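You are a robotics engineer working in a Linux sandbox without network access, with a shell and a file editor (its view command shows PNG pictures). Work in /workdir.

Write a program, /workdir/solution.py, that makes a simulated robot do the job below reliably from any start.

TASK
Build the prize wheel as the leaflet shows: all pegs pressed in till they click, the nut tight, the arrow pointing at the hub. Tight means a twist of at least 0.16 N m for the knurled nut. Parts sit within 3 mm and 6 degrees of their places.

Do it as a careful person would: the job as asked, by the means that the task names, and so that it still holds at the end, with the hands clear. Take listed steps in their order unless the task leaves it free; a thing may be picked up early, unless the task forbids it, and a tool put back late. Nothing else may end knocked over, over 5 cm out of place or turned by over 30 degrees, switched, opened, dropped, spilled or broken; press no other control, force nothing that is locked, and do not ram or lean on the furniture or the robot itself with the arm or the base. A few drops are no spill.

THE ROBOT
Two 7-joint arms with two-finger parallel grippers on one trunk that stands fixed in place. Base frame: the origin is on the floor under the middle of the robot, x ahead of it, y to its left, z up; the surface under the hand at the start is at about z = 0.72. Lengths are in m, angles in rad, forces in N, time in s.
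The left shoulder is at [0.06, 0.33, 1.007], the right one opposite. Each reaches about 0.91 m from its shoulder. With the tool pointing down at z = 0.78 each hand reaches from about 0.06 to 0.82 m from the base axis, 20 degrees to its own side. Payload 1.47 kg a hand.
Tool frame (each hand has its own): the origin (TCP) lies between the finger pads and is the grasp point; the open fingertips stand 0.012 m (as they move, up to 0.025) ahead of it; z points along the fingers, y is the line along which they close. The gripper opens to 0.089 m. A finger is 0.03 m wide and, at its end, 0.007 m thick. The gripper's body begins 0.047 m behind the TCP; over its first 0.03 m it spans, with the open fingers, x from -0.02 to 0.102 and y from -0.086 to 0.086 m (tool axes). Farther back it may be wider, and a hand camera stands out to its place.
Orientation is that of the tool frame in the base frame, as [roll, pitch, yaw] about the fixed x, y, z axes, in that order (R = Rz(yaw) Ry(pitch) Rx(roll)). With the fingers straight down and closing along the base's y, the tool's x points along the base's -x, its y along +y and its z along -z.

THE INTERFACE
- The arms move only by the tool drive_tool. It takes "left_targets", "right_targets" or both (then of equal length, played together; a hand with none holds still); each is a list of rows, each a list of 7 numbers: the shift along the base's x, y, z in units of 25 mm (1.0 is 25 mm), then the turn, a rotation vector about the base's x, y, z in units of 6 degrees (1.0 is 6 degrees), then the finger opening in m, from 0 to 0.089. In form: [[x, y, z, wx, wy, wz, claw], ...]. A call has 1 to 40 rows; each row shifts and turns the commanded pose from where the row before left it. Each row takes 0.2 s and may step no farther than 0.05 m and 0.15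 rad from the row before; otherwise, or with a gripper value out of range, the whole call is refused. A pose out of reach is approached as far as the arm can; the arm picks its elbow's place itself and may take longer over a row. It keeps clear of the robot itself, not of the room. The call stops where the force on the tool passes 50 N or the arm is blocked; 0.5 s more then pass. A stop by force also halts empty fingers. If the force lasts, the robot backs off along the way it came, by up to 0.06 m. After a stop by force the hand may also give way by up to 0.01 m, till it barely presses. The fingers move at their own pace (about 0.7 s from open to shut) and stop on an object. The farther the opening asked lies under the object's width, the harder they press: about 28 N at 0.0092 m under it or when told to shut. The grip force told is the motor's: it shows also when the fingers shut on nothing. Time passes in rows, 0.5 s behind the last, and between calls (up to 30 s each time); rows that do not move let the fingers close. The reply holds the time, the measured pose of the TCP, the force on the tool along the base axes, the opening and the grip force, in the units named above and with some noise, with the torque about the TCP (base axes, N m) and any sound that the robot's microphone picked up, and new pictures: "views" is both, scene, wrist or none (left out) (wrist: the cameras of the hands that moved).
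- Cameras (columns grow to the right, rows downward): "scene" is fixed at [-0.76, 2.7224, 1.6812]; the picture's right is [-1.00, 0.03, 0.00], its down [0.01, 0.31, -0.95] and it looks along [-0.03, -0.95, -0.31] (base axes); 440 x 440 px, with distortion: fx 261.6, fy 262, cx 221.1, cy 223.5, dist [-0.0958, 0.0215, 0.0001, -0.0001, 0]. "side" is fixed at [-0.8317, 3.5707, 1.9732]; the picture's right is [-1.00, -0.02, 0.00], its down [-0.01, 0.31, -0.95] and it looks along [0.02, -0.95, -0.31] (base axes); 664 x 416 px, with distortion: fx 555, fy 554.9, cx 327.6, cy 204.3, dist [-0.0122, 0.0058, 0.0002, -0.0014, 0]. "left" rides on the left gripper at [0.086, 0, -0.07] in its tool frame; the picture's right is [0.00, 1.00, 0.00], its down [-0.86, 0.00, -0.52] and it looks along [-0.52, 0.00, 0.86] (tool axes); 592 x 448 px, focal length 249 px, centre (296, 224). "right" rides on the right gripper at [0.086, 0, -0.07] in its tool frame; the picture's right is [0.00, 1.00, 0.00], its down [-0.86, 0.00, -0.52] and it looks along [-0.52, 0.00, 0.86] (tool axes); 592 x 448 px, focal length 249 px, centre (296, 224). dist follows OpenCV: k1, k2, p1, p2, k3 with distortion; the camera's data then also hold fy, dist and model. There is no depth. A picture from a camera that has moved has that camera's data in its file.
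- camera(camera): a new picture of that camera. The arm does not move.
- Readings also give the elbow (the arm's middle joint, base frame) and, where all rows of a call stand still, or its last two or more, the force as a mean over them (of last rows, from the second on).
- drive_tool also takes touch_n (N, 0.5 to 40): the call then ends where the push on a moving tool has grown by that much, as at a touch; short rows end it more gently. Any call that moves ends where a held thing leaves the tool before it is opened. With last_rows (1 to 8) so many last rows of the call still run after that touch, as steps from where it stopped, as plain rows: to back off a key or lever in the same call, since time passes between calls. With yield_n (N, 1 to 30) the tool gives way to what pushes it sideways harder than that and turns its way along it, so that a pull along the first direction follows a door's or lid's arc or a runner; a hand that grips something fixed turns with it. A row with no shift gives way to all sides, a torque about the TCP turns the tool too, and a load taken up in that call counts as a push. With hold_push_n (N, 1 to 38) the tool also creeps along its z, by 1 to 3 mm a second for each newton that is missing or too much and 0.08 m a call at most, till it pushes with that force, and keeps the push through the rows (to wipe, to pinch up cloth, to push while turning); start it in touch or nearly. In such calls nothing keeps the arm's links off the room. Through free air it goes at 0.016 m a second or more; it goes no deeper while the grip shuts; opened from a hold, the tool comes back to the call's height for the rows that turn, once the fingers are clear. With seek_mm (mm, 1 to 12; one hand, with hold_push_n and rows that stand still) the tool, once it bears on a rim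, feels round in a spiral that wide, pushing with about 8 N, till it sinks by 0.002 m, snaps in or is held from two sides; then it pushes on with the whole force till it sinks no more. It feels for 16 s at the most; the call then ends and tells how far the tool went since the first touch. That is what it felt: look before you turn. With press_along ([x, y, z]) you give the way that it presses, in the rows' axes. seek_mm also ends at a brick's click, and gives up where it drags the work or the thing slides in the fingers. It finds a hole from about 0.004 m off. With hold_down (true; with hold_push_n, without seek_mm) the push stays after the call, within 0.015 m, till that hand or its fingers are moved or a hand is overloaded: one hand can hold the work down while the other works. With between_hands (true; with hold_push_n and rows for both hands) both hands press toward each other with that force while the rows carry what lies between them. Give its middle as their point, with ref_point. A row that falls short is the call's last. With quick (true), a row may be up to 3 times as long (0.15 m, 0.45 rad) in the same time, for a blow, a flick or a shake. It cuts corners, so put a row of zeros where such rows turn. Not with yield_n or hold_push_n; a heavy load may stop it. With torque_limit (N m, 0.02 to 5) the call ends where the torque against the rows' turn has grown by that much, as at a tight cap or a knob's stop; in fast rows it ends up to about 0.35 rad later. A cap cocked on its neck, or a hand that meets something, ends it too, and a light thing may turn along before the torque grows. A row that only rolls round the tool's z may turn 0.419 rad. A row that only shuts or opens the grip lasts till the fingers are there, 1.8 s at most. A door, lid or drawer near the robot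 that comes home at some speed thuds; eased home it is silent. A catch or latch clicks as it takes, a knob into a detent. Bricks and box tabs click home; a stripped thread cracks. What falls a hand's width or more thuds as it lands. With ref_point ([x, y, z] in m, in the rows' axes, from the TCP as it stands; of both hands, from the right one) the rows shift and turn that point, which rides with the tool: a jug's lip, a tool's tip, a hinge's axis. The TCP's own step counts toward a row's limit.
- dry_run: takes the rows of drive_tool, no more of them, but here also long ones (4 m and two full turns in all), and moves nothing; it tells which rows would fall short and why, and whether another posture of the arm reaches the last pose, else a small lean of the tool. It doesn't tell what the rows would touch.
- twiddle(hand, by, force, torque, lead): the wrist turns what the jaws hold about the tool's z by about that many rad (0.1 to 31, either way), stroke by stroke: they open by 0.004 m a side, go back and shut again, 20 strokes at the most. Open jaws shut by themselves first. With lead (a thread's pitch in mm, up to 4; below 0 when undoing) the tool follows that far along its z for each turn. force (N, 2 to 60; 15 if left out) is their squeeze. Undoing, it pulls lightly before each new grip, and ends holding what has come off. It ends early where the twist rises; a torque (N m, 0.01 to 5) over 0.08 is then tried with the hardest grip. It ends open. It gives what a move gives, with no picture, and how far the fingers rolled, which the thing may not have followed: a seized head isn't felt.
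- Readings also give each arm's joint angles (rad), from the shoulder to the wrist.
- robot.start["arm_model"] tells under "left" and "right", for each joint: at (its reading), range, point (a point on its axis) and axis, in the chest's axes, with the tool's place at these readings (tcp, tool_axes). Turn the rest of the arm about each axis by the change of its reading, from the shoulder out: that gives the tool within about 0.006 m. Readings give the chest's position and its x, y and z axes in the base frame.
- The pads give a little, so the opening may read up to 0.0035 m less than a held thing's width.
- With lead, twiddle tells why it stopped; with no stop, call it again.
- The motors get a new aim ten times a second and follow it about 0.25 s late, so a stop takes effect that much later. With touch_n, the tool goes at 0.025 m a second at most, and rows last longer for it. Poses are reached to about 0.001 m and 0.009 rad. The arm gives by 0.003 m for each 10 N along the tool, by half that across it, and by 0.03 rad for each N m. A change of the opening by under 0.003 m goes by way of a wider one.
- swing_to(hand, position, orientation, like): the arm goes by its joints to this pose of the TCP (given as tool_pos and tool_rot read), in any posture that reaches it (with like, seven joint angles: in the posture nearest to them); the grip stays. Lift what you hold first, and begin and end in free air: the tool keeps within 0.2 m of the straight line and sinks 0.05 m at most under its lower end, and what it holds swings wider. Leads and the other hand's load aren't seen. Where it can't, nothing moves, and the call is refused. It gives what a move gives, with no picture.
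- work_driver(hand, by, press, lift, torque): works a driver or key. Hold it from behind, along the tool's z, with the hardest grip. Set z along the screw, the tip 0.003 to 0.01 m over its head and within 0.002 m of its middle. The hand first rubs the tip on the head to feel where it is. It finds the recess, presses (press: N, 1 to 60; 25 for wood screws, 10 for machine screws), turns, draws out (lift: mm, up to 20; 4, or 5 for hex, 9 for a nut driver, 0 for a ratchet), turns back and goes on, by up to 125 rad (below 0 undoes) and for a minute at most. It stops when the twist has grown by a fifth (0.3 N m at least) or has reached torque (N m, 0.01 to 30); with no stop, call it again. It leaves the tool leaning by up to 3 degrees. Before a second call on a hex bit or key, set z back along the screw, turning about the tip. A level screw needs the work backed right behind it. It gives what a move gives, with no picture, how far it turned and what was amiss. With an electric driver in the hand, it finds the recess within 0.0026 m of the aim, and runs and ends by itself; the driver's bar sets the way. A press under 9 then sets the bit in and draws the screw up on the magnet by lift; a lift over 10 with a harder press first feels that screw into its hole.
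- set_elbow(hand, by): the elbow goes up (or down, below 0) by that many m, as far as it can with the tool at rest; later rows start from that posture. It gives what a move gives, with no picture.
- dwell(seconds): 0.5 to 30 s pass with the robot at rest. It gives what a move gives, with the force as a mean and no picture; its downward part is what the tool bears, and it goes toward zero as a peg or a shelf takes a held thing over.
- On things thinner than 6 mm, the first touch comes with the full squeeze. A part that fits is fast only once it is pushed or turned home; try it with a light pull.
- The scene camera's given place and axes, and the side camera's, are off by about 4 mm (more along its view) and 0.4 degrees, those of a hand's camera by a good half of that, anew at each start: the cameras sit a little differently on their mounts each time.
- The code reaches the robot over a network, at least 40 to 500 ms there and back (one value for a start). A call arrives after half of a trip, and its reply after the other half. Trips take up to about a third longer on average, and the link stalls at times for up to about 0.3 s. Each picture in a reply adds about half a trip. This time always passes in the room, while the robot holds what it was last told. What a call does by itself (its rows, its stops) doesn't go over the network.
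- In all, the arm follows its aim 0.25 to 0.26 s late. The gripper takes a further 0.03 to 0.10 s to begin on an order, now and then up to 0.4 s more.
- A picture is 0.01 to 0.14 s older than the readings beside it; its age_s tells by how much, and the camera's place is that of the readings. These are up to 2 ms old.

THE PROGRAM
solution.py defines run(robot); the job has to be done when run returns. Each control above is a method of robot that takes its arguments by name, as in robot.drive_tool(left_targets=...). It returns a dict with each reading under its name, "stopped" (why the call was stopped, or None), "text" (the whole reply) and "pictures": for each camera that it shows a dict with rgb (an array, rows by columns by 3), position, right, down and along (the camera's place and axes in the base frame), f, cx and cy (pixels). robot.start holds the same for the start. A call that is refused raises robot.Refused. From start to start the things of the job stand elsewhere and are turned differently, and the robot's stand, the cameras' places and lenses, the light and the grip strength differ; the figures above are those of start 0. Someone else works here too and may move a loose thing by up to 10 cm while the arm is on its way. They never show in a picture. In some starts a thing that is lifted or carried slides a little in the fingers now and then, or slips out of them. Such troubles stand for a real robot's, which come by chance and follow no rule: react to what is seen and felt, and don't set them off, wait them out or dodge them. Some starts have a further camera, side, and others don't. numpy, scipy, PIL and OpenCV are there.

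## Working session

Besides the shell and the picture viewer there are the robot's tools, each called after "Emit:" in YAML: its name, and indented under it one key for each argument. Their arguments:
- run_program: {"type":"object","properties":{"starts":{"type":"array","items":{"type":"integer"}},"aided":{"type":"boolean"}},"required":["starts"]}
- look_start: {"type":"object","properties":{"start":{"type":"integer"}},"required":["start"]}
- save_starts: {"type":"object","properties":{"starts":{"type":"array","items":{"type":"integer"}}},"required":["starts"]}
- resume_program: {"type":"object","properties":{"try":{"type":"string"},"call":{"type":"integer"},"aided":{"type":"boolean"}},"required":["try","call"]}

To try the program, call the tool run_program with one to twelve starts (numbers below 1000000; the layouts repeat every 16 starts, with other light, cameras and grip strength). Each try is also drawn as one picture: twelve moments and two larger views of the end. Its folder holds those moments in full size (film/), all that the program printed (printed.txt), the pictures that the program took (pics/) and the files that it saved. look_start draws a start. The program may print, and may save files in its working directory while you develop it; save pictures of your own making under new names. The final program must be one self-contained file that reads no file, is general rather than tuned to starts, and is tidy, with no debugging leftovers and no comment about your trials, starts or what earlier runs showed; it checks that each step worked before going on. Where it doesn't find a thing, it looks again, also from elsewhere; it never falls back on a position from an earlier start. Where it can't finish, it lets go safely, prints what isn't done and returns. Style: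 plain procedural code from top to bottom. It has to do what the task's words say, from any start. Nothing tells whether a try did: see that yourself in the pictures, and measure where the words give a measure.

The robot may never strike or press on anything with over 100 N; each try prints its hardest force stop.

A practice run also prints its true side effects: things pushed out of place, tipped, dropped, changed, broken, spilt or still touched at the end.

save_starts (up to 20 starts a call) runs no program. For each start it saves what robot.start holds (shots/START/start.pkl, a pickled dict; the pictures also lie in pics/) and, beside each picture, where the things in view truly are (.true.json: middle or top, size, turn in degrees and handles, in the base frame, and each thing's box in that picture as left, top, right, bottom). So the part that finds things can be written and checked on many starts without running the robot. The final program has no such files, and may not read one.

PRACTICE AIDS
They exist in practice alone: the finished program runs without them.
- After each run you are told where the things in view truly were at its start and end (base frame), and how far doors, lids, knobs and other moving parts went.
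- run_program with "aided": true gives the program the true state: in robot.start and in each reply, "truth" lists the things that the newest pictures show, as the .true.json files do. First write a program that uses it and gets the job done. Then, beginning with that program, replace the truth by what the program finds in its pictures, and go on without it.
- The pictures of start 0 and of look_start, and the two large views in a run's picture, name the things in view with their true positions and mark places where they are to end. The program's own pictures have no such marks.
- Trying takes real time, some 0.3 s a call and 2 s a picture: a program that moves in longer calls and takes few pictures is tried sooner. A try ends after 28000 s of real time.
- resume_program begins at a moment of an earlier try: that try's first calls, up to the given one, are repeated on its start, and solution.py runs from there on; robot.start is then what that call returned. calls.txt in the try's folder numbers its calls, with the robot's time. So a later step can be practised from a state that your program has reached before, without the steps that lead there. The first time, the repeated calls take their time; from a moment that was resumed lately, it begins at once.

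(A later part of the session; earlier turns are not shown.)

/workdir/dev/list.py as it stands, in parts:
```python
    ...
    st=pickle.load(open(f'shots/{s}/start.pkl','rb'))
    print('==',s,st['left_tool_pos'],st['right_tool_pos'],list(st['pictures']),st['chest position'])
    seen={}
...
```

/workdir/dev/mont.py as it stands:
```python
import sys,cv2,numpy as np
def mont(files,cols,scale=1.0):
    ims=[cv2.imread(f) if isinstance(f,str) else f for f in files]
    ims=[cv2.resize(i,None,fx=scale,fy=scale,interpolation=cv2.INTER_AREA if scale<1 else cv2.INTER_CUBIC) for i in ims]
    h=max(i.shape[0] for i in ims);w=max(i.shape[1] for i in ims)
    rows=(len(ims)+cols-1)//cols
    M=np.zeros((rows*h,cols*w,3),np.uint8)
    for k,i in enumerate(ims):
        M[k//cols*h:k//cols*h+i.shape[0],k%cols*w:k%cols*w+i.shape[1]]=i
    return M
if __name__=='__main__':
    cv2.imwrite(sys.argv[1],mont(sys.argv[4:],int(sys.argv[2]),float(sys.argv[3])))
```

Emit:
run_program:
  starts: [0]

```text
start 0: the program ran to its end; ended at 120 s after 75 calls; force stops 0; side effects: none; picture: runs/004_start0/film.png
truly, at the start (base frame, m): brass bush middle [0.717, 0.23, 0.738], turned -161.0 degrees; numbered wheel middle [0.514, 0.363, 0.748], turned -132.0 degrees; pointer post middle [0.49, -0.19, 0.769], turned -90.0 degrees; arrow pointer middle [0.672, -0.307, 0.736], turned -117.0 degrees; wheel peg middle [0.416, -0.011, 0.738], turned -13.0 degrees; wheel peg middle [0.53, -0.065, 0.75], turned -90.0 degrees; wheel peg middle [0.605, -0.062, 0.75], turned -141.0 degrees; wheel peg middle [0.665, -0.069, 0.75], turned 2.0 degrees; wheel peg middle [0.412, -0.144, 0.738], turned 75.0 degrees; wheel peg middle [0.547, -0.086, 0.739], turned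 -58.0 degrees; wheel peg middle [0.565, -0.152, 0.75], turned -157.0 degrees; wheel peg middle [0.677, -0.098, 0.75], turned 105.0 degrees; knurled nut middle [0.623, -0.181, 0.739], turned -8.0 degrees; prize wheel base middle [0.588, 0.09, 0.771], turned -90.0 degrees; brown job board middle [0.61, 0.09, 0.732], turned -90.0 degrees
truly, at the end (base frame, m): numbered wheel middle [0.514, 0.363, 0.748], turned -132.0 degrees; pointer post middle [0.49, -0.19, 0.769], turned -90.0 degrees; prize wheel base middle [0.588, 0.09, 0.771], turned -90.0 degrees; brown job board middle [0.61, 0.09, 0.732], turned -90.0 degrees; brown mailer right front ear middle [0.556, 0.403, 0.521], turned to -0.0 degrees (shut 90.0, open 0.0); brown mailer front wall middle [0.555, 0.525, 0.521], turned to 0.0 degrees (shut 90.0, open 0.0)
truly, parts that move: brown mailer right front ear turns from 90 (shut) to 0 (open) degrees: -0 at the start, -0 to -0 on the way, -0 at the end; brown mailer front wall turns from 90 (shut) to 0 (open) degrees: 0 at the start, 0 to 0 on the way, 0 at the end
089 0.0 j7 2.293  
[ 0.67115025 -0.30847181  0.7950774 ] t 47.3 [0.6703, -0.3085, 0.7947] [-3.14, 0.173, -2.096] F [0.8, 0.7, 0.5] T [0.01, 0.01, -0.02] gap 0.089 0.0 j7 2.524  
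[ 0.623      -0.18926939  0.80661608] t 52.3 [0.6234, -0.1911, 0.8056] [3.14, 0.176, -1.574] F [0.0, 0.2, 0.6] T [0.02, 0.01, -0.01] gap 0.089 0.0 j7 2.232  
 t 59.3 [0.3485, -0.5013, 0.9993] [3.14, 0.002, 1.576] F [-0.9, -0.4, -0.6] T [0.01, 0.01, -0.03] gap 0.089 0.1 j7 -1.089  
[ 0.50238087 -0.01015981  0.90982   ] t 62.9 [0.5028, -0.0097, 0.9112] [-3.135, 0.0, -2.965] F [-0.3, 0.4, -0.7] T [-0.01, -0.01, -0.01] gap 0.0884 0.0 j7 -2.426  
[ 0.54984019 -0.05761913  0.90982   ] t 65.9 [0.5488, -0.0583, 0.908] [3.136, 0.0, -1.749] F [0.4, -0.6, 0.3] T [0.0, 0.0, -0.02] gap 0.0884 0.1 j7 -1.272  
[ 0.57180417 -0.00429637  0.91917651] t 69.5 [0.5711, -0.0034, 0.9179] [3.142, -0.262, -0.343] F [-0.5, -0.7, 0.7] T [0.0, -0.04, 0.01] gap 0.0884 0.0 j7 -0.059  
[0.58001091 0.05497954 0.90982   ] t 73.3 [0.5807, 0.0542, 0.9109] [-3.14, 0.002, 1.22] F [0.2, 0.3, 0.1] T [0.01, 0.0, 0.04] gap 0.0884 0.1 j7 1.292  
[0.58001091 0.30497954 0.90982   ] t 75.7 [0.5813, 0.3044, 0.9097] [-3.14, 0.002, 1.218] F [0.4, 0.7, 0.4] T [-0.01, 0.02, 0.0] gap 0.0884 0.0 j7 0.85  
[0.57180417 0.24570363 0.91917651] t 79.5 [0.5713, 0.2461, 0.9189] [3.138, -0.271, -0.349] F [0.6, -0.6, -0.3] T [0.05, -0.01, 0.0] gap 0.0884 0.1 j7 -0.415  
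[0.530746   0.19933059 0.90982   ] t 83.5 [0.5309, 0.2012, 0.9104] [3.141, 0.002, -2.089] F [0.0, -0.4, -0.7] T [0.02, 0.01, 0.03] gap 0.0884 0.0 j7 -1.941  
[0.565      0.08315803 0.85870447] t 87.1 [0.566, 0.0838, 0.8596] [-3.142, 0.264, -1.573] F [-1.2, 0.0, 0.4] T [-0.02, -0.02, -0.01] gap 0.0884 0.0 j7 -1.241  
[0.56842099 0.09592532 0.85870447] t 95.1 [0.5686, 0.0973, 0.8587] [-3.138, 0.264, 1.053] F [-0.3, -0.2, -0.4] T [0.01, 0.02, 0.0] gap 0.0884 0.0 j7 0.834  
[0.695    0.081415 0.818475] t 100.2 [0.6961, 0.0807, 0.818] [-3.14, 0.002, 1.569] F [-0.5, 0.4, 0.3] T [0.01, -0.01, 0.0] gap 0.0884 0.0 j7 1.562  
[0.717     0.2316995 0.7990774] t 105.2 [0.7191, 0.2339, 0.7979] [3.141, 0.174, 1.569] F [0.0, 0.4, -0.2] T [0.02, 0.0, 0.0] gap 0.0884 0.1 j7 1.185  
[0.52226939 0.363      0.81661608] t 111.8 [0.5207, 0.3625, 0.8163] [-3.141, 0.175, 0.0] F [-0.3, -0.3, -0.6] T [-0.01, 0.02, 0.0] gap 0.0884 0.1 j7 -0.501  
[0.47770179 0.363      0.81634435] t 117.3 [0.4781, 0.3652, 0.8162] [3.138, -0.522, 0.0] F [-1.5, -0.1, 0.2] T [0.01, -0.01, -0.01] gap 0.0884 0.0 j7 -2.147
```

```bash
cd /workdir; d=$(ls -d runs/*_start0 | tail -1); echo $d; cut -c1-200 $d/printed.txt | sed 's/ F \[.*gap/ gap/' | head -8; python3 - <<E
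import cv2,sys
sys.path.insert(0,'dev')
from mont import mont
d='$d/'
ims=[cv2.imread(d+f'rc{i}.png')[130:330,196:396] for i in range(6)]+[cv2.imread(d+f'lc{i}.png')[130:330,196:396] for i in range(6)]
cv2.imwrite('dev/m1.png',mont(ims,4,2.3))
E
```

```text
runs/004_start0
 t 3.1 [0.3506, 0.5016, 1.0001] [3.138, 0.0, -1.573] gap 0.0884 0.0 j7 -1.71  
[ 0.51238087 -0.08984019  0.90982   ] t 5.1 [0.5127, -0.0892, 0.909] [-3.137, 0.002, 2.967] gap 0.089 0.1 j7 -2.023  
[ 0.55984019 -0.04238087  0.90982   ] t 8.1 [0.5605, -0.0436, 0.9104] [3.138, -0.005, 1.749] gap 0.089 0.0 j7 -0.88  
[ 0.58180417 -0.09570363  0.91917651] t 11.6 [0.5811, -0.0947, 0.9194] [3.138, -0.258, 0.345] gap 0.089 0.1 j7 0.412  
[ 0.59001091 -0.15497954  0.90982   ] t 15.4 [0.5899, -0.1551, 0.9094] [-3.136, 0.0, -1.218] gap 0.089 0.0 j7 1.815  
[ 0.561419   -0.07642391  0.85897378] t 17.4 [0.5626, -0.0771, 0.8616] [3.138, -0.435, -1.225] gap 0.089 0.0 j7 2.358  
[ 0.481415 -0.19      0.858475] t 23.4 [0.4825, -0.191, 0.8604] [3.138, 0.004, -0.001] gap 0.089 0.0 j7 1.004  
[ 0.49       -0.19684197  0.85870447] t 29.6 [0.4905, -0.1956, 0.8581] [-3.138, 0.26, -1.57] gap 0.089 0.2 j7 2.192  
```

View /workdir/dev/m1.png

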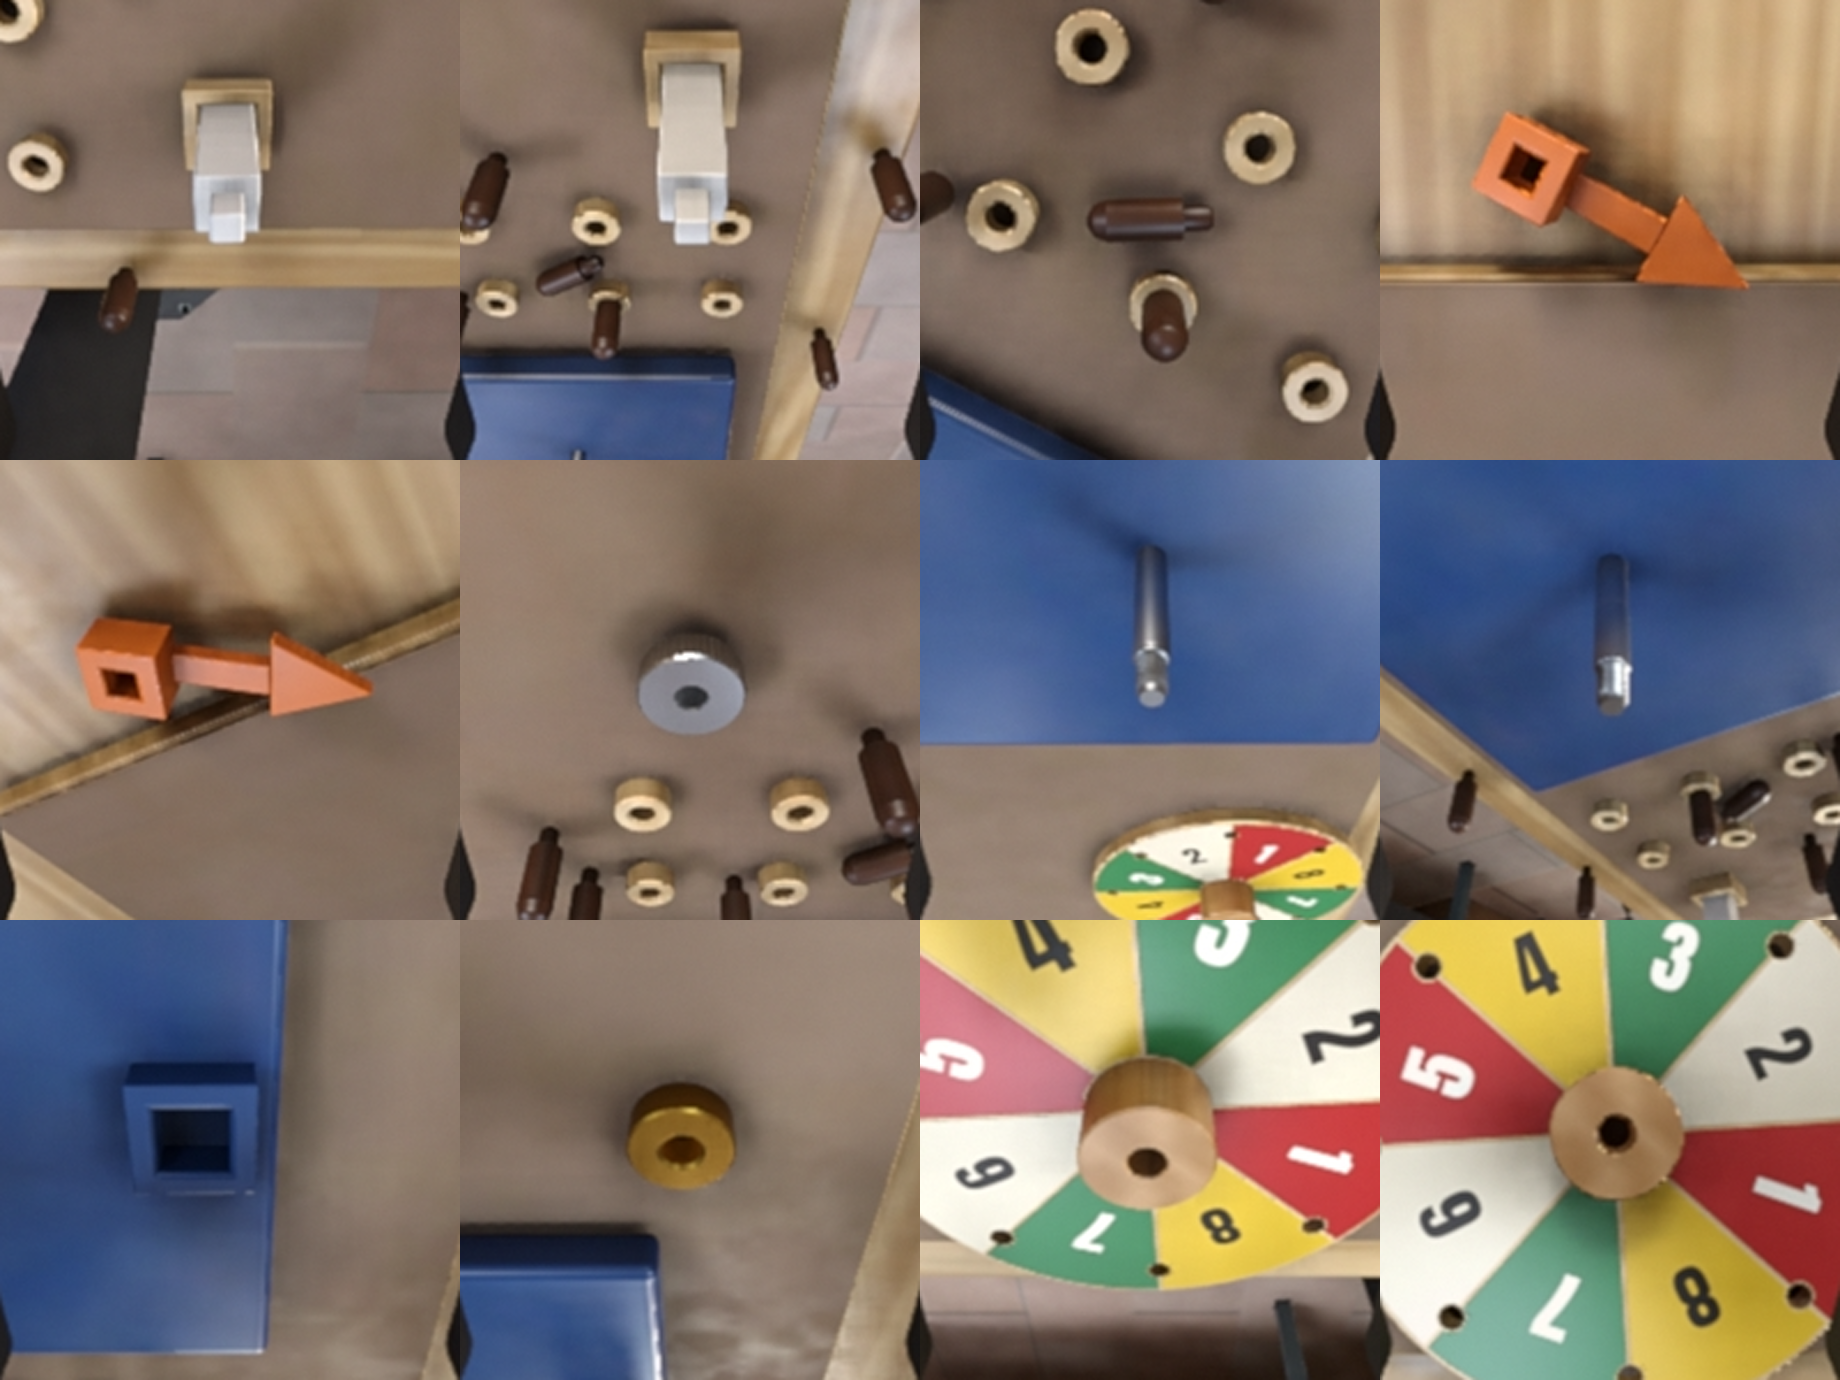

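```bash
cd /workdir; cat > dev/geo.py <<'E'
import numpy as np, cv2, pickle
from scipy.spatial import ConvexHull
from scipy.spatial.transform import Rotation
def turn(v): return Rotation.from_rotvec(v).as_matrix()
def about_z(a): return turn([0,0,a])
def unit(v): return np.asarray(v,float)/max(np.linalg.norm(v),1e-12)
def frame(p=(0,0,0),R=np.eye(3)):
    T=np.eye(4);T[:3,:3]=R;T[:3,3]=p;return T
def carry(T,P): return P@T[:3,:3].T+T[:3,3]
def solid(points):
    V=np.array(points,float)/1000
    H=ConvexHull(V); eq=H.equations; edges=[]
    for i,tri in enumerate(H.simplices):
        for k,j in enumerate(H.neighbors[i]):
            if j>i and eq[i,:3]@eq[j,:3]<0.99999:
                a,b=np.delete(tri,k); edges.append((V[a],V[b],eq[i,:3],eq[j,:3]))
    return dict(V=V,planes=np.unique(eq.round(7),axis=0),edges=edges)
def ring(r,z,x=0,y=0,n=24):
    a=np.arange(n)*2*np.pi/n
    return np.c_[x+r*np.cos(a),y+r*np.sin(a),np.full(n,z)]
def rect(x0,x1,y0,y1,z): return np.array([[x0,y0,z],[x1,y0,z],[x1,y1,z],[x0,y1,z]],float)
def lathe(profile,x=0,y=0,n=24): return solid(np.vstack([ring(r,z,x,y,n) for r,z in profile]))
def box(x0,x1,y0,y1,z0,z1): return solid(np.vstack([rect(x0,x1,y0,y1,z0),rect(x0,x1,y0,y1,z1)]))
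def mark(loop,nz=1,closed=True):
    L=np.array(loop,float)/1000;n=np.array([0,0,float(nz)])
    return [(a,b,n,n) for a,b in list(zip(L,np.roll(L,-1,0)))[:None if closed else -1]]
def model(solids,marks=(),pitch=1.5):
    rows=[]
    for g,es in enumerate([s['edges'] for s in solids]+list(marks)):
        for a,b,n1,n2 in es:
            k=max(1,int(round(np.linalg.norm(b-a)*1000/pitch)))
            crease=n1@n2<0.75 or n1@n2>0.99999
            rows+=[[*(a+(b-a)*(i+.5)/k),*((b-a)/k),*n1,*n2,crease,g] for i in range(k)]
    A=np.array(rows)
    return dict(solids=solids,P=A[:,:3],T=A[:,3:6],N1=A[:,6:9],N2=A[:,9:12],crease=A[:,12]>0,group=A[:,13].astype(int))
def hidden(P,eye,solids,margin=0.0002):
    out=np.zeros(len(P),bool); D=eye-P
    for s in solids:
        N,d=s['planes'][:,:3],s['planes'][:,3]+margin
        f=P@N.T+d; g=D@N.T
        t=-f/np.where(np.abs(g)<1e-12,1e-12,g)
        enter=np.where(g<0,t,0).max(1).clip(0); leave=np.where(g>=0,t,1).min(1)
        out|=enter<leave
    return out
def cam(view,fix):
    return view['pose']@fix[view['hand']]
def project(view,C,P):
    Q=(P-C[:3,3])@C[:3,:3]
    return Q[:,:2]/Q[:,2:].clip(1e-3)*view['f']+view['c'],Q
def outline(thing,view,C,others=()):
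    m,T=thing['model'],thing['pose']
    eye=carry(np.linalg.inv(T),C[:3,3]); D=eye-m['P']
    f1,f2=(D*m['N1']).sum(1)>0,(D*m['N2']).sum(1)>0
    i=np.flatnonzero((f1!=f2)|(f1&f2&m['crease']))
    i=i[~hidden(m['P'][i]+0.0003*(m['N1'][i]+m['N2'][i])*0,C[:3,3]*0+eye,m['solids'])]
    P=carry(T,m['P'][i]); uv,Q=project(view,C,P)
    ok=(Q[:,2]>0.02)&(uv>8).all(1)&(uv<np.array(view['img'].shape[1::-1])-9).all(1)
    ok[ok]&=view['free'][uv[ok,1].astype(int),uv[ok,0].astype(int)]
    for o in others:
        if o is not thing and ok.any():
            Ti=np.linalg.inv(o['pose']); ok[ok]&=~hidden(carry(Ti,P[ok]),carry(Ti,C[:3,3]),o['model']['solids'])
    i,P,uv,Q=i[ok],P[ok],uv[ok],Q[ok]
    t=project(view,C,P+m['T'][i]@T[:3,:3].T)[0]-uv; L=np.linalg.norm(t,axis=1)+1e-9
    n=np.c_[t[:,1],-t[:,0]]/L[:,None]
    out=project(view,C,P+0.0005*(m['N1'][i]+m['N2'][i])@T[:3,:3].T)[0]-uv
    n*=np.where((out*n).sum(1)<0,-1,1)[:,None]
    return dict(i=i,P=P,uv=uv,Q=Q,n=n,L=L,rim=(f1!=f2)[i])
def edges(view,o,reach):
    s=np.arange(-reach-1.5,reach+1.6,0.5)
    X=(o['uv'][:,None]+s[None,:,None]*o['n'][:,None]).astype(np.float32)
    prof=cv2.remap(view['img'],X[...,0],X[...,1],cv2.INTER_LINEAR,borderMode=cv2.BORDER_REPLICATE)
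    g=np.linalg.norm(prof[:,4:]-prof[:,:-4],axis=2); s=s[2:-2]
    peak=(g[:,1:-1]>=g[:,:-2])&(g[:,1:-1]>=g[:,2:])
    sc=np.sqrt(g[:,1:-1])*peak*np.exp(-0.5*(s[1:-1]/(0.7*reach))**2)
    k=sc.argmax(1)+1;r=np.arange(len(k))
    a,b,c=g[r,k-1],g[r,k],g[r,k+1]
    return s[k]+0.25*(a-c)/np.minimum(a-2*b+c,-1e-6),b*peak[r,k-1]
def nudge(T,x):
    return frame(T[:3,3]+x[:3],turn(x[3:])@T[:3,:3])
def fit(things,views,fix,reaches,cams=(),others=(),verbose=False):
    n=6*(len(things)+len(cams)); total=np.zeros(n)
    prior=np.concatenate([1/np.array(t['slack'],float)**2 for t in things]+[1/np.array([.004]*3+[.01]*3)**2]*len(cams))
    for reach in reaches:
        J,E,W,info=[],[],[],[]
        for vi,v in enumerate(views):
            C=cam(v,fix)
            for k,t in enumerate(things):
                o=outline(t,v,C,others)
                if not len(o['i']): continue
                e,g=edges(v,o,reach)
                Q=o['Q'];dq=np.c_[o['n'],-(o['n']*Q[:,:2]).sum(1)/Q[:,2]]*v['f']/Q[:,2:]
                dw=dq@C[:3,:3].T; A=np.zeros((len(e),n))
                A[:,6*k:6*k+6]=np.c_[dw,np.cross(o['P']-t['pose'][:3,3],dw)]
                if v['hand'] in cams:
                    j=6*(len(things)+cams.index(v['hand'])); A[:,j:j+6]=-np.c_[dq,np.cross(Q,dq)]
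                J.append(A);E.append(e);W.append(np.minimum(o['L'],3)/3*g**2/(g**2+12**2)); info.append((vi,k,o,e,g))
        J,E,W=np.vstack(J),np.concatenate(E),np.concatenate(W); x=np.zeros(n)
        for it in range(4):
            w=W/(1+((E-J@x)/(0.2*reach))**2)
            x=np.linalg.solve((J.T*w)@J+np.diag(prior),(J.T*w)@E-prior*total)
        total+=x
        for k,t in enumerate(things): t['pose']=nudge(t['pose'],x[6*k:6*k+6])
        for k,h in enumerate(cams):
            y=x[6*(len(things)+k):][:6]; fix[h]=fix[h]@frame(y[:3],turn(y[3:]))
        if verbose: print(reach,'rms',np.sqrt((w*(E-J@x)**2).sum()/w.sum()).round(3),w.sum().round())
    return info
def as_view(P,hand):
    R=np.c_[P['right'],P['down'],P['along']]; u,_,vt=np.linalg.svd(R)
    img=cv2.GaussianBlur(P['rgb'].astype(np.float32),(0,0),0.6)
    dark=(cv2.GaussianBlur(P['rgb'],(0,0),1).max(2)<45).astype(np.uint8); dark[:255]=0; dark[425:]=1
    free=cv2.dilate(cv2.morphologyEx(dark,cv2.MORPH_OPEN,np.ones((9,9),np.uint8)),np.ones((15,15),np.uint8))==0
    return dict(img=img,rgb=P['rgb'],pose=frame(P['position'],u@vt),f=P['f'],c=np.array([P['cx'],P['cy']],float),hand=hand,free=free,name=P.get('name'))
def draw(view,things,fix,z=3,crop=None):
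    im=cv2.resize(view['rgb'][:,:,::-1],None,fx=z,fy=z,interpolation=cv2.INTER_CUBIC)
    C=cam(view,fix)
    for t in things:
        o=outline(t,view,C,things)
        for u in o['uv']: cv2.circle(im,tuple(((u+.5)*z*8-4).round().astype(int)),5,(0,255,0),-1,cv2.LINE_8,3)
    if crop is not None:
        c=project(view,C,np.array([crop[0]],float))[0][0]*z; r=int(crop[1]*z)
        im=cv2.getRectSubPix(im,(2*r,2*r),(float(c[0]),float(c[1])))
    return im
E
cat > dev/meas.py <<'E'
import sys; sys.path.insert(0,'dev')
from geo import *
from mont import mont
np.set_printoptions(precision=2,suppress=True,linewidth=150)
V={P['name']:as_view(P,P.get('hand','left' if P['name'][0]=='l' else 'right')) for d in('002','004') for P in pickle.load(open(f'runs/{d}_start0/pics.pkl','rb'))}
fix={'left':np.eye(4),'right':np.eye(4)}
H=[(x,y) for x in(-135,-80,-25,30) for y in(-155,-210)]
def th(m,p,yaw=0,slack=[.01]*3+[.02]*3): return dict(model=m,pose=frame(p,about_z(np.radians(yaw))),slack=slack)
FIX=[1e-6]*6
def holders(r=11,h=10,ri=4.6): return model([lathe([(r,0),(r,h)],x,y) for x,y in H],[mark(ring(ri,h,x,y)) for x,y in H])
def base(ax=-45,top=16,sx=85,so=15.5,si=9.5,sh=34): return model([box(-145,100,-100,100,0,top),lathe([(5,top),(5,63)],ax),lathe([(4,63),(4,77),(3,79)],ax),box(sx-so,sx+so,-so,so,top,sh)],[mark(rect(sx-si,sx+si,-si,si,sh))],pitch=2)
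def wheel(t=10,rh=18,rp=78,hp=4.2,hi=5.3):
    A=np.radians(np.arange(8)*45)
    return model([lathe([(90,0),(90,t)],n=72),lathe([(rh,t),(rh,32)],n=32)],[mark(ring(hi,32))]+[mark(ring(hp,t,rp*np.cos(a),rp*np.sin(a))) for a in A],pitch=2)
def peg(p=10,r=6.5): return model([lathe([(3,0),(4,1),(4,p)]),lathe([(r,p),(r,31),(5.6,34),(3.3,36.3),(1,37)])])
def nut(): return model([lathe([(15,0),(15,14)],n=32)],[mark(ring(4,14)),mark(ring(4,0),-1)])
def bush(): return model([lathe([(14,0),(14,12)],n=32)],[mark(ring(5.3,12)),mark(ring(5.3,0),-1)])
def post(h=62,t=4.5): return model([box(-9,9,-9,9,0,h),box(-t,t,-t,t,h,74)])
def stats(info,things,k):
    m=things[k]['model']; d={}
    for vi,kk,o,e,g in info:
        if kk!=k: continue
        mm=e*o['Q'][:,2]/249*1000
        for j,i in enumerate(o['i']):
            if g[j]>10: d.setdefault((int(m['group'][i]),'side' if abs(m['T'][i][2])>1e-5 else 'z%.0f'%(m['P'][i][2]*1000),bool(o['rim'][j])),[]).append(mm[j])
    print({k:(round(float(np.median(v)),2),len(v)) for k,v in sorted(d.items()) if len(v)>8})
if __name__=='__main__':
    T=[th(holders(),(0.61,0.09,0.732),slack=FIX),th(base(),(0.61,0.09,0.732),slack=FIX),th(wheel(),(0.514,0.363,0.732),-132,[.002,.002,1e-6,1e-6,1e-6,.05]),th(post(),(0.49,-0.19,0.732),slack=FIX),th(nut(),(0.623,-0.181,0.732),slack=[.002,.002]+FIX[:4]),th(bush(),(0.717,0.23,0.732),slack=[.002,.002]+FIX[:4])]
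    T+=[th(peg(),p,slack=[.002,.002]+FIX[:4]) for p in[(0.416,-0.011,0.72),(0.53,-0.065,0.732),(0.605,-0.062,0.732),(0.665,-0.069,0.732),(0.412,-0.144,0.72),(0.565,-0.152,0.732),(0.677,-0.098,0.732)]]
    views=[v for n,v in V.items() if not n.startswith('leaf')]
    info=fit(T,views,fix,[8,6,4,3,2,2],cams=['left','right'],others=T,verbose=True)
    for h in fix: print(h,fix[h][:3,3]*1000,np.degrees(Rotation.from_matrix(fix[h][:3,:3]).as_rotvec()))
    for k in range(7): stats(info,T,k)
    pickle.dump((fix,[t['pose'] for t in T]),open('dev/fix0.pkl','wb'))
    L=[('rc1',(0.49,-0.19,0.77)),('r3',(0.585,-0.12,0.74)),('rc5',(0.623,-0.181,0.74)),('lc0',(0.565,0.09,0.78)),('lc2',(0.695,0.09,0.76)),('lc3',(0.717,0.23,0.74)),('lc4',(0.514,0.363,0.75)),('r5',(0.412,-0.144,0.74))]
    cv2.imwrite('dev/m1.png',mont([draw(V[n],T,fix,4,(p,58)) for n,p in L],4))
E
time python3 dev/meas.py
```

```text
8 rms 1.312 15705.0
6 rms 1.057 14637.0
4 rms 0.822 12269.0
3 rms 0.696 10438.0
2 rms 0.546 7821.0
2 rms 0.545 7837.0
left [0.22 0.53 2.23] [-0.13  0.21 -0.01]
right [ 0.06 -0.98  0.89] [-0.21  0.11 -0.07]
{(0, 'side', True): (-0.88, 236), (0, 'z0', True): (0.04, 373), (0, 'z10', False): (-0.65, 439), (0, 'z10', True): (-1.18, 401), (1, 'side', True): (-1.21, 204), (1, 'z0', True): (0.11, 300), (1, 'z10', False): (-0.74, 373), (1, 'z10', True): (-1.0, 428), (2, 'side', True): (-0.77, 240), (2, 'z0', True): (-0.55, 357), (2, 'z10', False): (-0.25, 445), (2, 'z10', True): (-1.02, 233), (3, 'side', True): (-1.09, 236), (3, 'z0', True): (-0.37, 320), (3, 'z10', False): (-0.53, 421), (3, 'z10', True): (-1.18, 432), (4, 'side', True): (-0.91, 248), (4, 'z0', True): (-0.27, 377), (4, 'z10', False): (-0.25, 488), (4, 'z10', True): (-1.15, 408), (5, 'side', True): (-1.0, 261), (5, 'z0', True):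 (-0.39, 355), (5, 'z10', False): (-0.33, 445), (5, 'z10', True): (-1.51, 436), (6, 'side', True): (-1.03, 233), (6, 'z0', True): (-0.67, 329), (6, 'z10', False): (-0.29, 431), (6, 'z10', True): (-1.61, 391), (7, 'side', True): (-1.01, 247), (7, 'z0', True): (-0.5, 350), (7, 'z10', False): (-0.21, 457), (7, 'z10', True): (-1.67, 322), (8, 'z10', False): (-0.36, 462), (9, 'z10', False): (-0.22, 429), (11, 'z10', False): (-0.41, 472), (12, 'z10', False): (-0.62, 505), (13, 'z10', False): (-0.83, 489), (14, 'z10', False): (-1.0, 441), (15, 'z10', False): (-0.83, 435)}
{(0, 'side', False): (-0.59, 29), (0, 'side', True): (-1.29, 150), (0, 'z0', True): (-0.16, 1845), (0, 'z16', False): (-0.79, 1766), (0, 'z16', True): (0.5, 4275), (1, 'side', True): (-0.14, 750), (1, 'z16', True): (-1.03, 143), (1, 'z63', False): (-0.78, 154), (1, 'z63', True): (-0.31, 69), (2, 'side', True): (-0.07, 222), (2, 'z63', True): (-0.33, 174), (2, 'z77', True): (-0.14, 58), (2, 'z79', False): (0.08, 220), (2, 'z79', True): (-0.01, 91), (3, 'side', False): (-0.23, 71), (3, 'side', True): (-0.36, 119), (3, 'z16', True): (0.03, 354), (3, 'z34', False): (0.12, 337), (3, 'z34', True): (0.29, 228), (4, 'z34', False): (-0.28, 375)}
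{(0, 'side', True): (-0.32, 97), (0, 'z0', True): (-0.8, 1007), (0, 'z10', False): (-0.03, 1147), (0, 'z10', True): (-0.26, 1896), (1, 'side', True): (0.08, 206), (1, 'z10', True): (-0.42, 296), (1, 'z32', False): (-0.07, 266), (1, 'z32', True): (-0.08, 350), (2, 'z32', False): (0.22, 239), (3, 'z10', False): (0.14, 267), (4, 'z10', False): (0.43, 284), (5, 'z10', False): (0.2, 285), (6, 'z10', False): (-0.07, 220), (7, 'z10', False): (-0.18, 191), (8, 'z10', False): (-0.23, 126), (9, 'z10', False): (-0.31, 196), (10, 'z10', False): (-0.19, 228)}
{(0, 'side', False): (-0.17, 484), (0, 'side', True): (-0.09, 1269), (0, 'z0', True): (-0.25, 311), (0, 'z62', False): (0.3, 290), (0, 'z62', True): (0.0, 258), (1, 'side', False): (-0.21, 72), (1, 'side', True): (-0.06, 197), (1, 'z62', True): (-0.12, 137), (1, 'z74', False): (0.08, 118), (1, 'z74', True): (-0.07, 164)}
{(0, 'side', True): (-0.63, 335), (0, 'z0', True): (-0.6, 463), (0, 'z14', False): (-0.36, 600), (0, 'z14', True): (-0.59, 590), (1, 'z14', False): (-0.24, 457)}
{(0, 'side', True): (-0.21, 171), (0, 'z0', True): (-0.51, 341), (0, 'z12', False): (-0.29, 347), (0, 'z12', True): (-0.34, 350), (1, 'z12', False): (-0.29, 256)}
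{(0, 'side', True): (-0.54, 96), (0, 'z0', True): (-0.9, 39), (0, 'z1', False): (-0.69, 39), (0, 'z1', True): (-1.0, 125), (1, 'side', True): (-0.47, 488), (1, 'z10', True): (-0.15, 167), (1, 'z31', True): (-0.34, 45), (1, 'z34', True): (-0.12, 55), (1, 'z36', True): (0.04, 52)}
real	0m33.410s
user	0m31.340s
sys	0m5.527s
```

View /workdir/dev/m1.png

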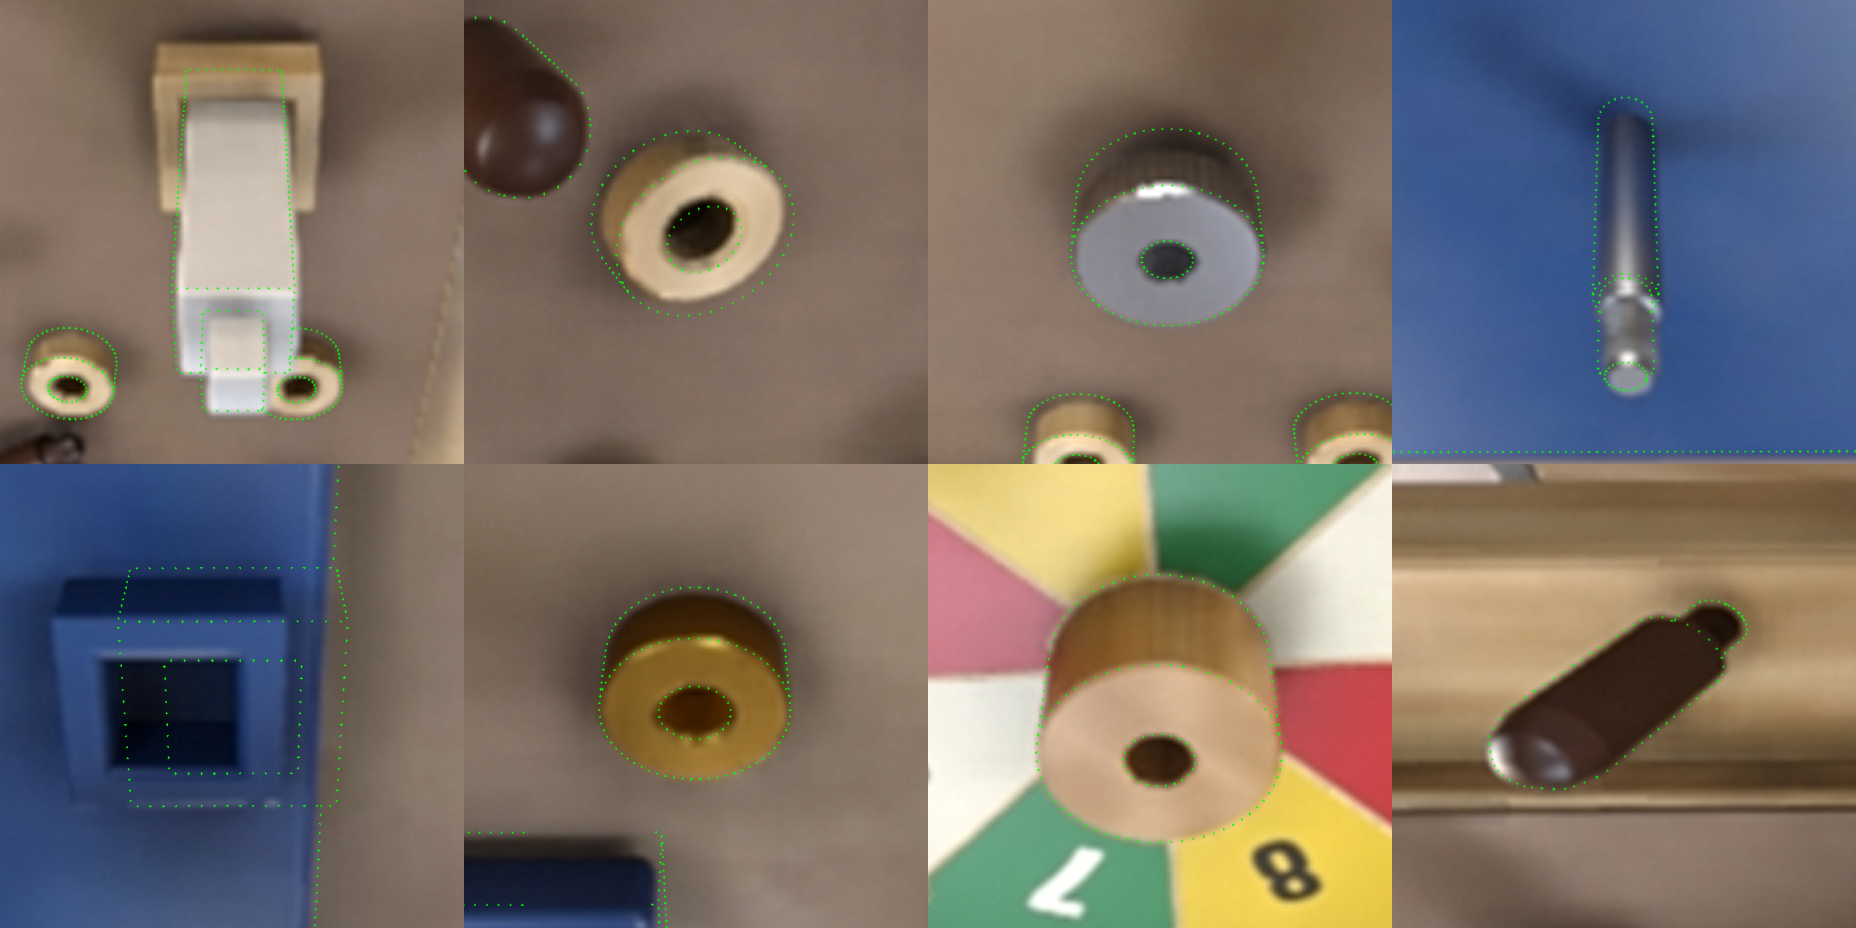

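```bash
cd /workdir; python3 - <<'E'
s=open('dev/geo.py').read()
s=s.replace("""    return dict(V=V,planes=np.unique(eq.round(7),axis=0),edges=edges)""","""    c=(V.min(0)+V.max(0))/2
    return dict(V=V,planes=np.unique(eq.round(7),axis=0),edges=edges,c=c,r=np.linalg.norm(V-c,axis=1).max())""")
s=s.replace("""        f=P@N.T+d; g=D@N.T
""","""        near=np.linalg.norm(np.cross(s['c']-P,D),axis=1)<s['r']*np.linalg.norm(D,axis=1)
        if not near.any(): continue
        f=P[near]@N.T+d; g=D[near]@N.T
""").replace("out|=enter<leave","out[near]|=enter<leave").replace("np.array([P['cx'],P['cy']],float)","np.array([P['cx'],P['cy']],float)-0.5")
open('dev/geo.py','w').write(s)
E
cat > dev/meas2.py <<'E'
from meas import *
from scipy.spatial import cKDTree
import inspect
def holders(r=10.,h=10.,ri=4.2): return model([lathe([(r,0),(r,h)],x,y) for x,y in H],[mark(ring(ri,h,x,y)) for x,y in H])
def pholder(r=15.,h=12.,ri=10.): return model([box(-r,r,-r,r,0,h)],[mark(rect(-ri,ri,-ri,ri,h))])
def plate(x0=-145.,x1=100.,y=100.,top=20.): return model([box(x0,x1,-y,y,0,top)],pitch=3)
def axle(ax=-45.,r=4.9,r2=4.,st=65.,tp=79.): return model([lathe([(r,20),(r,st)],ax),lathe([(r2,st),(r2,tp-1),(r2-1,tp)],ax)])
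def socket(sx=76.,so=15.5,si=9.5,sh=35.,b=20.): return model([box(sx-so,sx+so,-so,so,b,sh)],[mark(rect(sx-si,sx+si,-si,si,sh))])
def wheel(R=90.,t=10.,rh=18.,rp=78.,hp=4.2,hi=5.3,top=32.):
    A=np.radians(np.arange(8)*45)
    return model([lathe([(R,0),(R,t)],n=72),lathe([(rh,t),(rh,top)],n=32)],[mark(ring(hi,top))]+[mark(ring(hp,t,rp*np.cos(a),rp*np.sin(a))) for a in A],pitch=2)
def peg(p=10.,r=6.3,rp=3.8,top=37.,d=6.): return model([lathe([(rp-.8,0),(rp,1),(rp,p)]),lathe([(r,p)]+[(r*np.cos(a),top-d+d*np.sin(a)) for a in np.radians([0,30,55,80])])])
def nut(r=14.6,h=14.,ri=4.): return model([lathe([(r,0),(r,h)],n=32)],[mark(ring(ri,h))])
def bush(r=14.,h=12.,ri=5.3): return model([lathe([(r,0),(r,h)],n=32)],[mark(ring(ri,h))])
def post(r=9.,h=62.,t=4.5,top=74.): return model([box(-r,r,-r,r,12,h),box(-t,t,-t,t,h,top)])
def arrow(b=11.,h=14.,hi=4.9,s=4.,z0=0.,z1=5.,x1=40.,w=13.,x2=64.): return model([box(-b,b,-b,b,0,h),box(b,x1,-s,s,z0,z1),solid([(x,y,z) for x,y in[(x1,-w),(x1,w),(x2,0)] for z in(z0,z1)])],[mark(rect(-hi,hi,-hi,hi,h))])
views=[v for n,v in V.items() if not n.startswith('leaf')]
fix,_=pickle.load(open('dev/fix0.pkl','rb'))
B=(0.61,0.09,0.732);XY=[.002,.002]+FIX[:4]
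fs=[holders,plate,axle,socket,wheel,post,pholder,nut,bush,arrow,peg,peg,peg,peg]
T=[th(holders(),B,slack=FIX),th(plate(),B,slack=FIX),th(axle(),B,slack=FIX),th(socket(),B,slack=FIX),th(wheel(),(0.514,0.363,0.732),-132,[.002,.002,1e-6,1e-6,1e-6,.05]),th(post(),(0.49,-0.19,0.732),slack=FIX),th(pholder(),(0.49,-0.19,0.732),slack=FIX),th(nut(),(0.623,-0.181,0.732),slack=XY),th(bush(),(0.717,0.23,0.732),slack=XY),th(arrow(),(0.695,-0.319,0.722),153,[.01]*3+[.2]*3)]
T[-1]['pose'][:3,:3]=about_z(np.radians(153))@turn([0,-0.2,0])
T+=[th(peg(),p,slack=XY) for p in[(0.416,-0.011,0.72),(0.665,-0.069,0.732),(0.412,-0.144,0.72),(0.565,-0.152,0.732)]]
D=[{k:p.default for k,p in inspect.signature(f).parameters.items()} for f in fs]
fit([T[9]],views,fix,[12,12,8,8,6,4])
def dims(k,reach):
    t=T[k];data=[]
    for v in views:
        C=cam(v,fix)
        if np.linalg.norm(C[:3,3]-carry(t['pose'],t['model']['P'].mean(0)))>0.33: continue
        o=outline(t,v,C,T)
        if len(o['i'])<5: continue
        e,g=edges(v,o,reach); data.append((v,C,o,e,np.minimum(o['L'],3)/3*g**2/(g**2+144)))
    J=[]
    for name in D[k]:
        m=fs[k](**{**D[k],name:D[k][name]+0.01}); m0=t['model']
        _,j=cKDTree(np.c_[m['P'],m['N1']*.003+m['N2']*.003]).query(np.c_[m0['P'],m0['N1']*.003+m0['N2']*.003])
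        dP=(m['P'][j]-m0['P']); Tn=m0['T']/np.linalg.norm(m0['T'],axis=1)[:,None]; dP-=Tn*(dP*Tn).sum(1)[:,None]; dP[np.linalg.norm(dP,axis=1)>4e-5]=0
        J.append(np.concatenate([((project(v,C,o['P']+dP[o['i']]@t['pose'][:3,:3].T)[0]-o['uv'])*o['n']).sum(1)/0.01 for v,C,o,e,w in data]))
    J=np.array(J).T;E=np.concatenate([d[3] for d in data]);W=np.concatenate([d[4] for d in data]);x=np.zeros(J.shape[1])
    for it in range(5):
        w=W/(1+((E-J@x)/(0.2*reach))**2); x=np.linalg.solve((J.T*w)@J+np.eye(len(x)),(J.T*w)@E)
    for n,dx in zip(D[k],x): D[k][n]+=dx
    t['model']=fs[k](**D[k]); return np.sqrt((w*(E-J@x)**2).sum()/w.sum())
for reach in(5,4,3,2,2,2):
    r=[dims(k,reach) for k in range(len(T))]
    fit([t for k,t in enumerate(T) if k!=1],views,fix,[reach],cams=['left','right'],others=T,verbose=True)
for k in range(len(T)): print(fs[k].__name__,round(r[k],2),{n:round(float(x),2) for n,x in D[k].items()},T[k]['pose'][:3,3]*1000)
for h in fix: print(h,fix[h][:3,3]*1000,np.degrees(Rotation.from_matrix(fix[h][:3,:3]).as_rotvec()))
print(T[9]['pose'],np.degrees(Rotation.from_matrix(T[4]['pose'][:3,:3]).as_rotvec()))
pickle.dump((fix,T),open('dev/fix1.pkl','wb'))
L=[('rc1',(0.49,-0.19,0.77)),('rc4',(0.672,-0.307,0.736)),('rc3',(0.672,-0.307,0.736)),('lc0',(0.565,0.09,0.78)),('lc2',(0.695,0.09,0.76)),('r5',(0.47,-0.01,0.74)),('l0',(0.514,0.28,0.74)),('r4',(0.672,-0.307,0.736))]
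cv2.imwrite('dev/m1.png',mont([draw(V[n],T,fix,3,(p,76)) for n,p in L],4))
E
time python3 dev/meas2.py
```

```text
5 rms 0.719 13592.0
4 rms 0.616 12893.0
3 rms 0.527 11445.0
2 rms 0.427 9216.0
2 rms 0.425 9266.0
2 rms 0.423 9299.0
holders 0.48 {'r': 9.97, 'h': 8.19, 'ri': 4.35} [610.  90. 732.]
plate 0.47 {'x0': -143.55, 'x1': 98.36, 'y': 99.5, 'top': 18.64} [610.  90. 732.]
axle 0.41 {'ax': -45.74, 'r': 4.97, 'r2': 4.07, 'st': 65.68, 'tp': 79.1} [610.  90. 732.]
socket 0.42 {'sx': 76.41, 'so': 15.87, 'si': 9.55, 'sh': 33.84, 'b': 20.34} [610.  90. 732.]
wheel 0.35 {'R': 89.91, 't': 9.86, 'rh': 17.86, 'rp': 76.23, 'hp': 3.64, 'hi': 5.09, 'top': 32.08} [513.58 363.43 732.  ]
post 0.55 {'r': 8.78, 'h': 61.94, 't': 4.5, 'top': 73.77} [ 490. -190.  732.]
pholder 0.53 {'r': 14.99, 'h': 11.29, 'ri': 9.96} [ 490. -190.  732.]
nut 0.38 {'r': 14.49, 'h': 13.99, 'ri': 4.31} [ 622.03 -180.71  732.  ]
bush 0.36 {'r': 13.61, 'h': 12.24, 'ri': 5.6} [716.49 230.35 732.  ]
arrow 0.38 {'b': 10.78, 'h': 13.93, 'hi': 4.71, 's': 4.77, 'z0': 0.77, 'z1': 5.11, 'x1': 38.33, 'w': 13.08, 'x2': 64.07} [ 693.11 -317.46  722.17]
peg 0.27 {'p': 9.2, 'r': 6.13, 'rp': 3.26, 'top': 37.54, 'd': 6.02} [415.18 -10.92 720.  ]
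peg 0.34 {'p': 8.7, 'r': 6.07, 'rp': 3.26, 'top': 37.35, 'd': 6.87} [664.31 -68.62 732.  ]
peg 0.27 {'p': 8.75, 'r': 6.15, 'rp': 3.27, 'top': 37.19, 'd': 5.84} [ 411.32 -143.79  720.  ]
peg 0.29 {'p': 9.01, 'r': 6.14, 'rp': 3.24, 'top': 37.5, 'd': 6.21} [ 564.2  -151.69  732.  ]
left [-0.1   0.42  2.28] [-0.09  0.18 -0.01]
right [-0.14 -1.5   1.5 ] [-0.23  0.05 -0.06]
[[-0.86 -0.46  0.22  0.69]
 [ 0.44 -0.89 -0.11 -0.32]
 [ 0.24  0.    0.97  0.72]
 [ 0.    0.    0.    1.  ]] [   0.      0.   -131.65]
real	0m43.878s
user	0m42.163s
sys	0m4.931s
```

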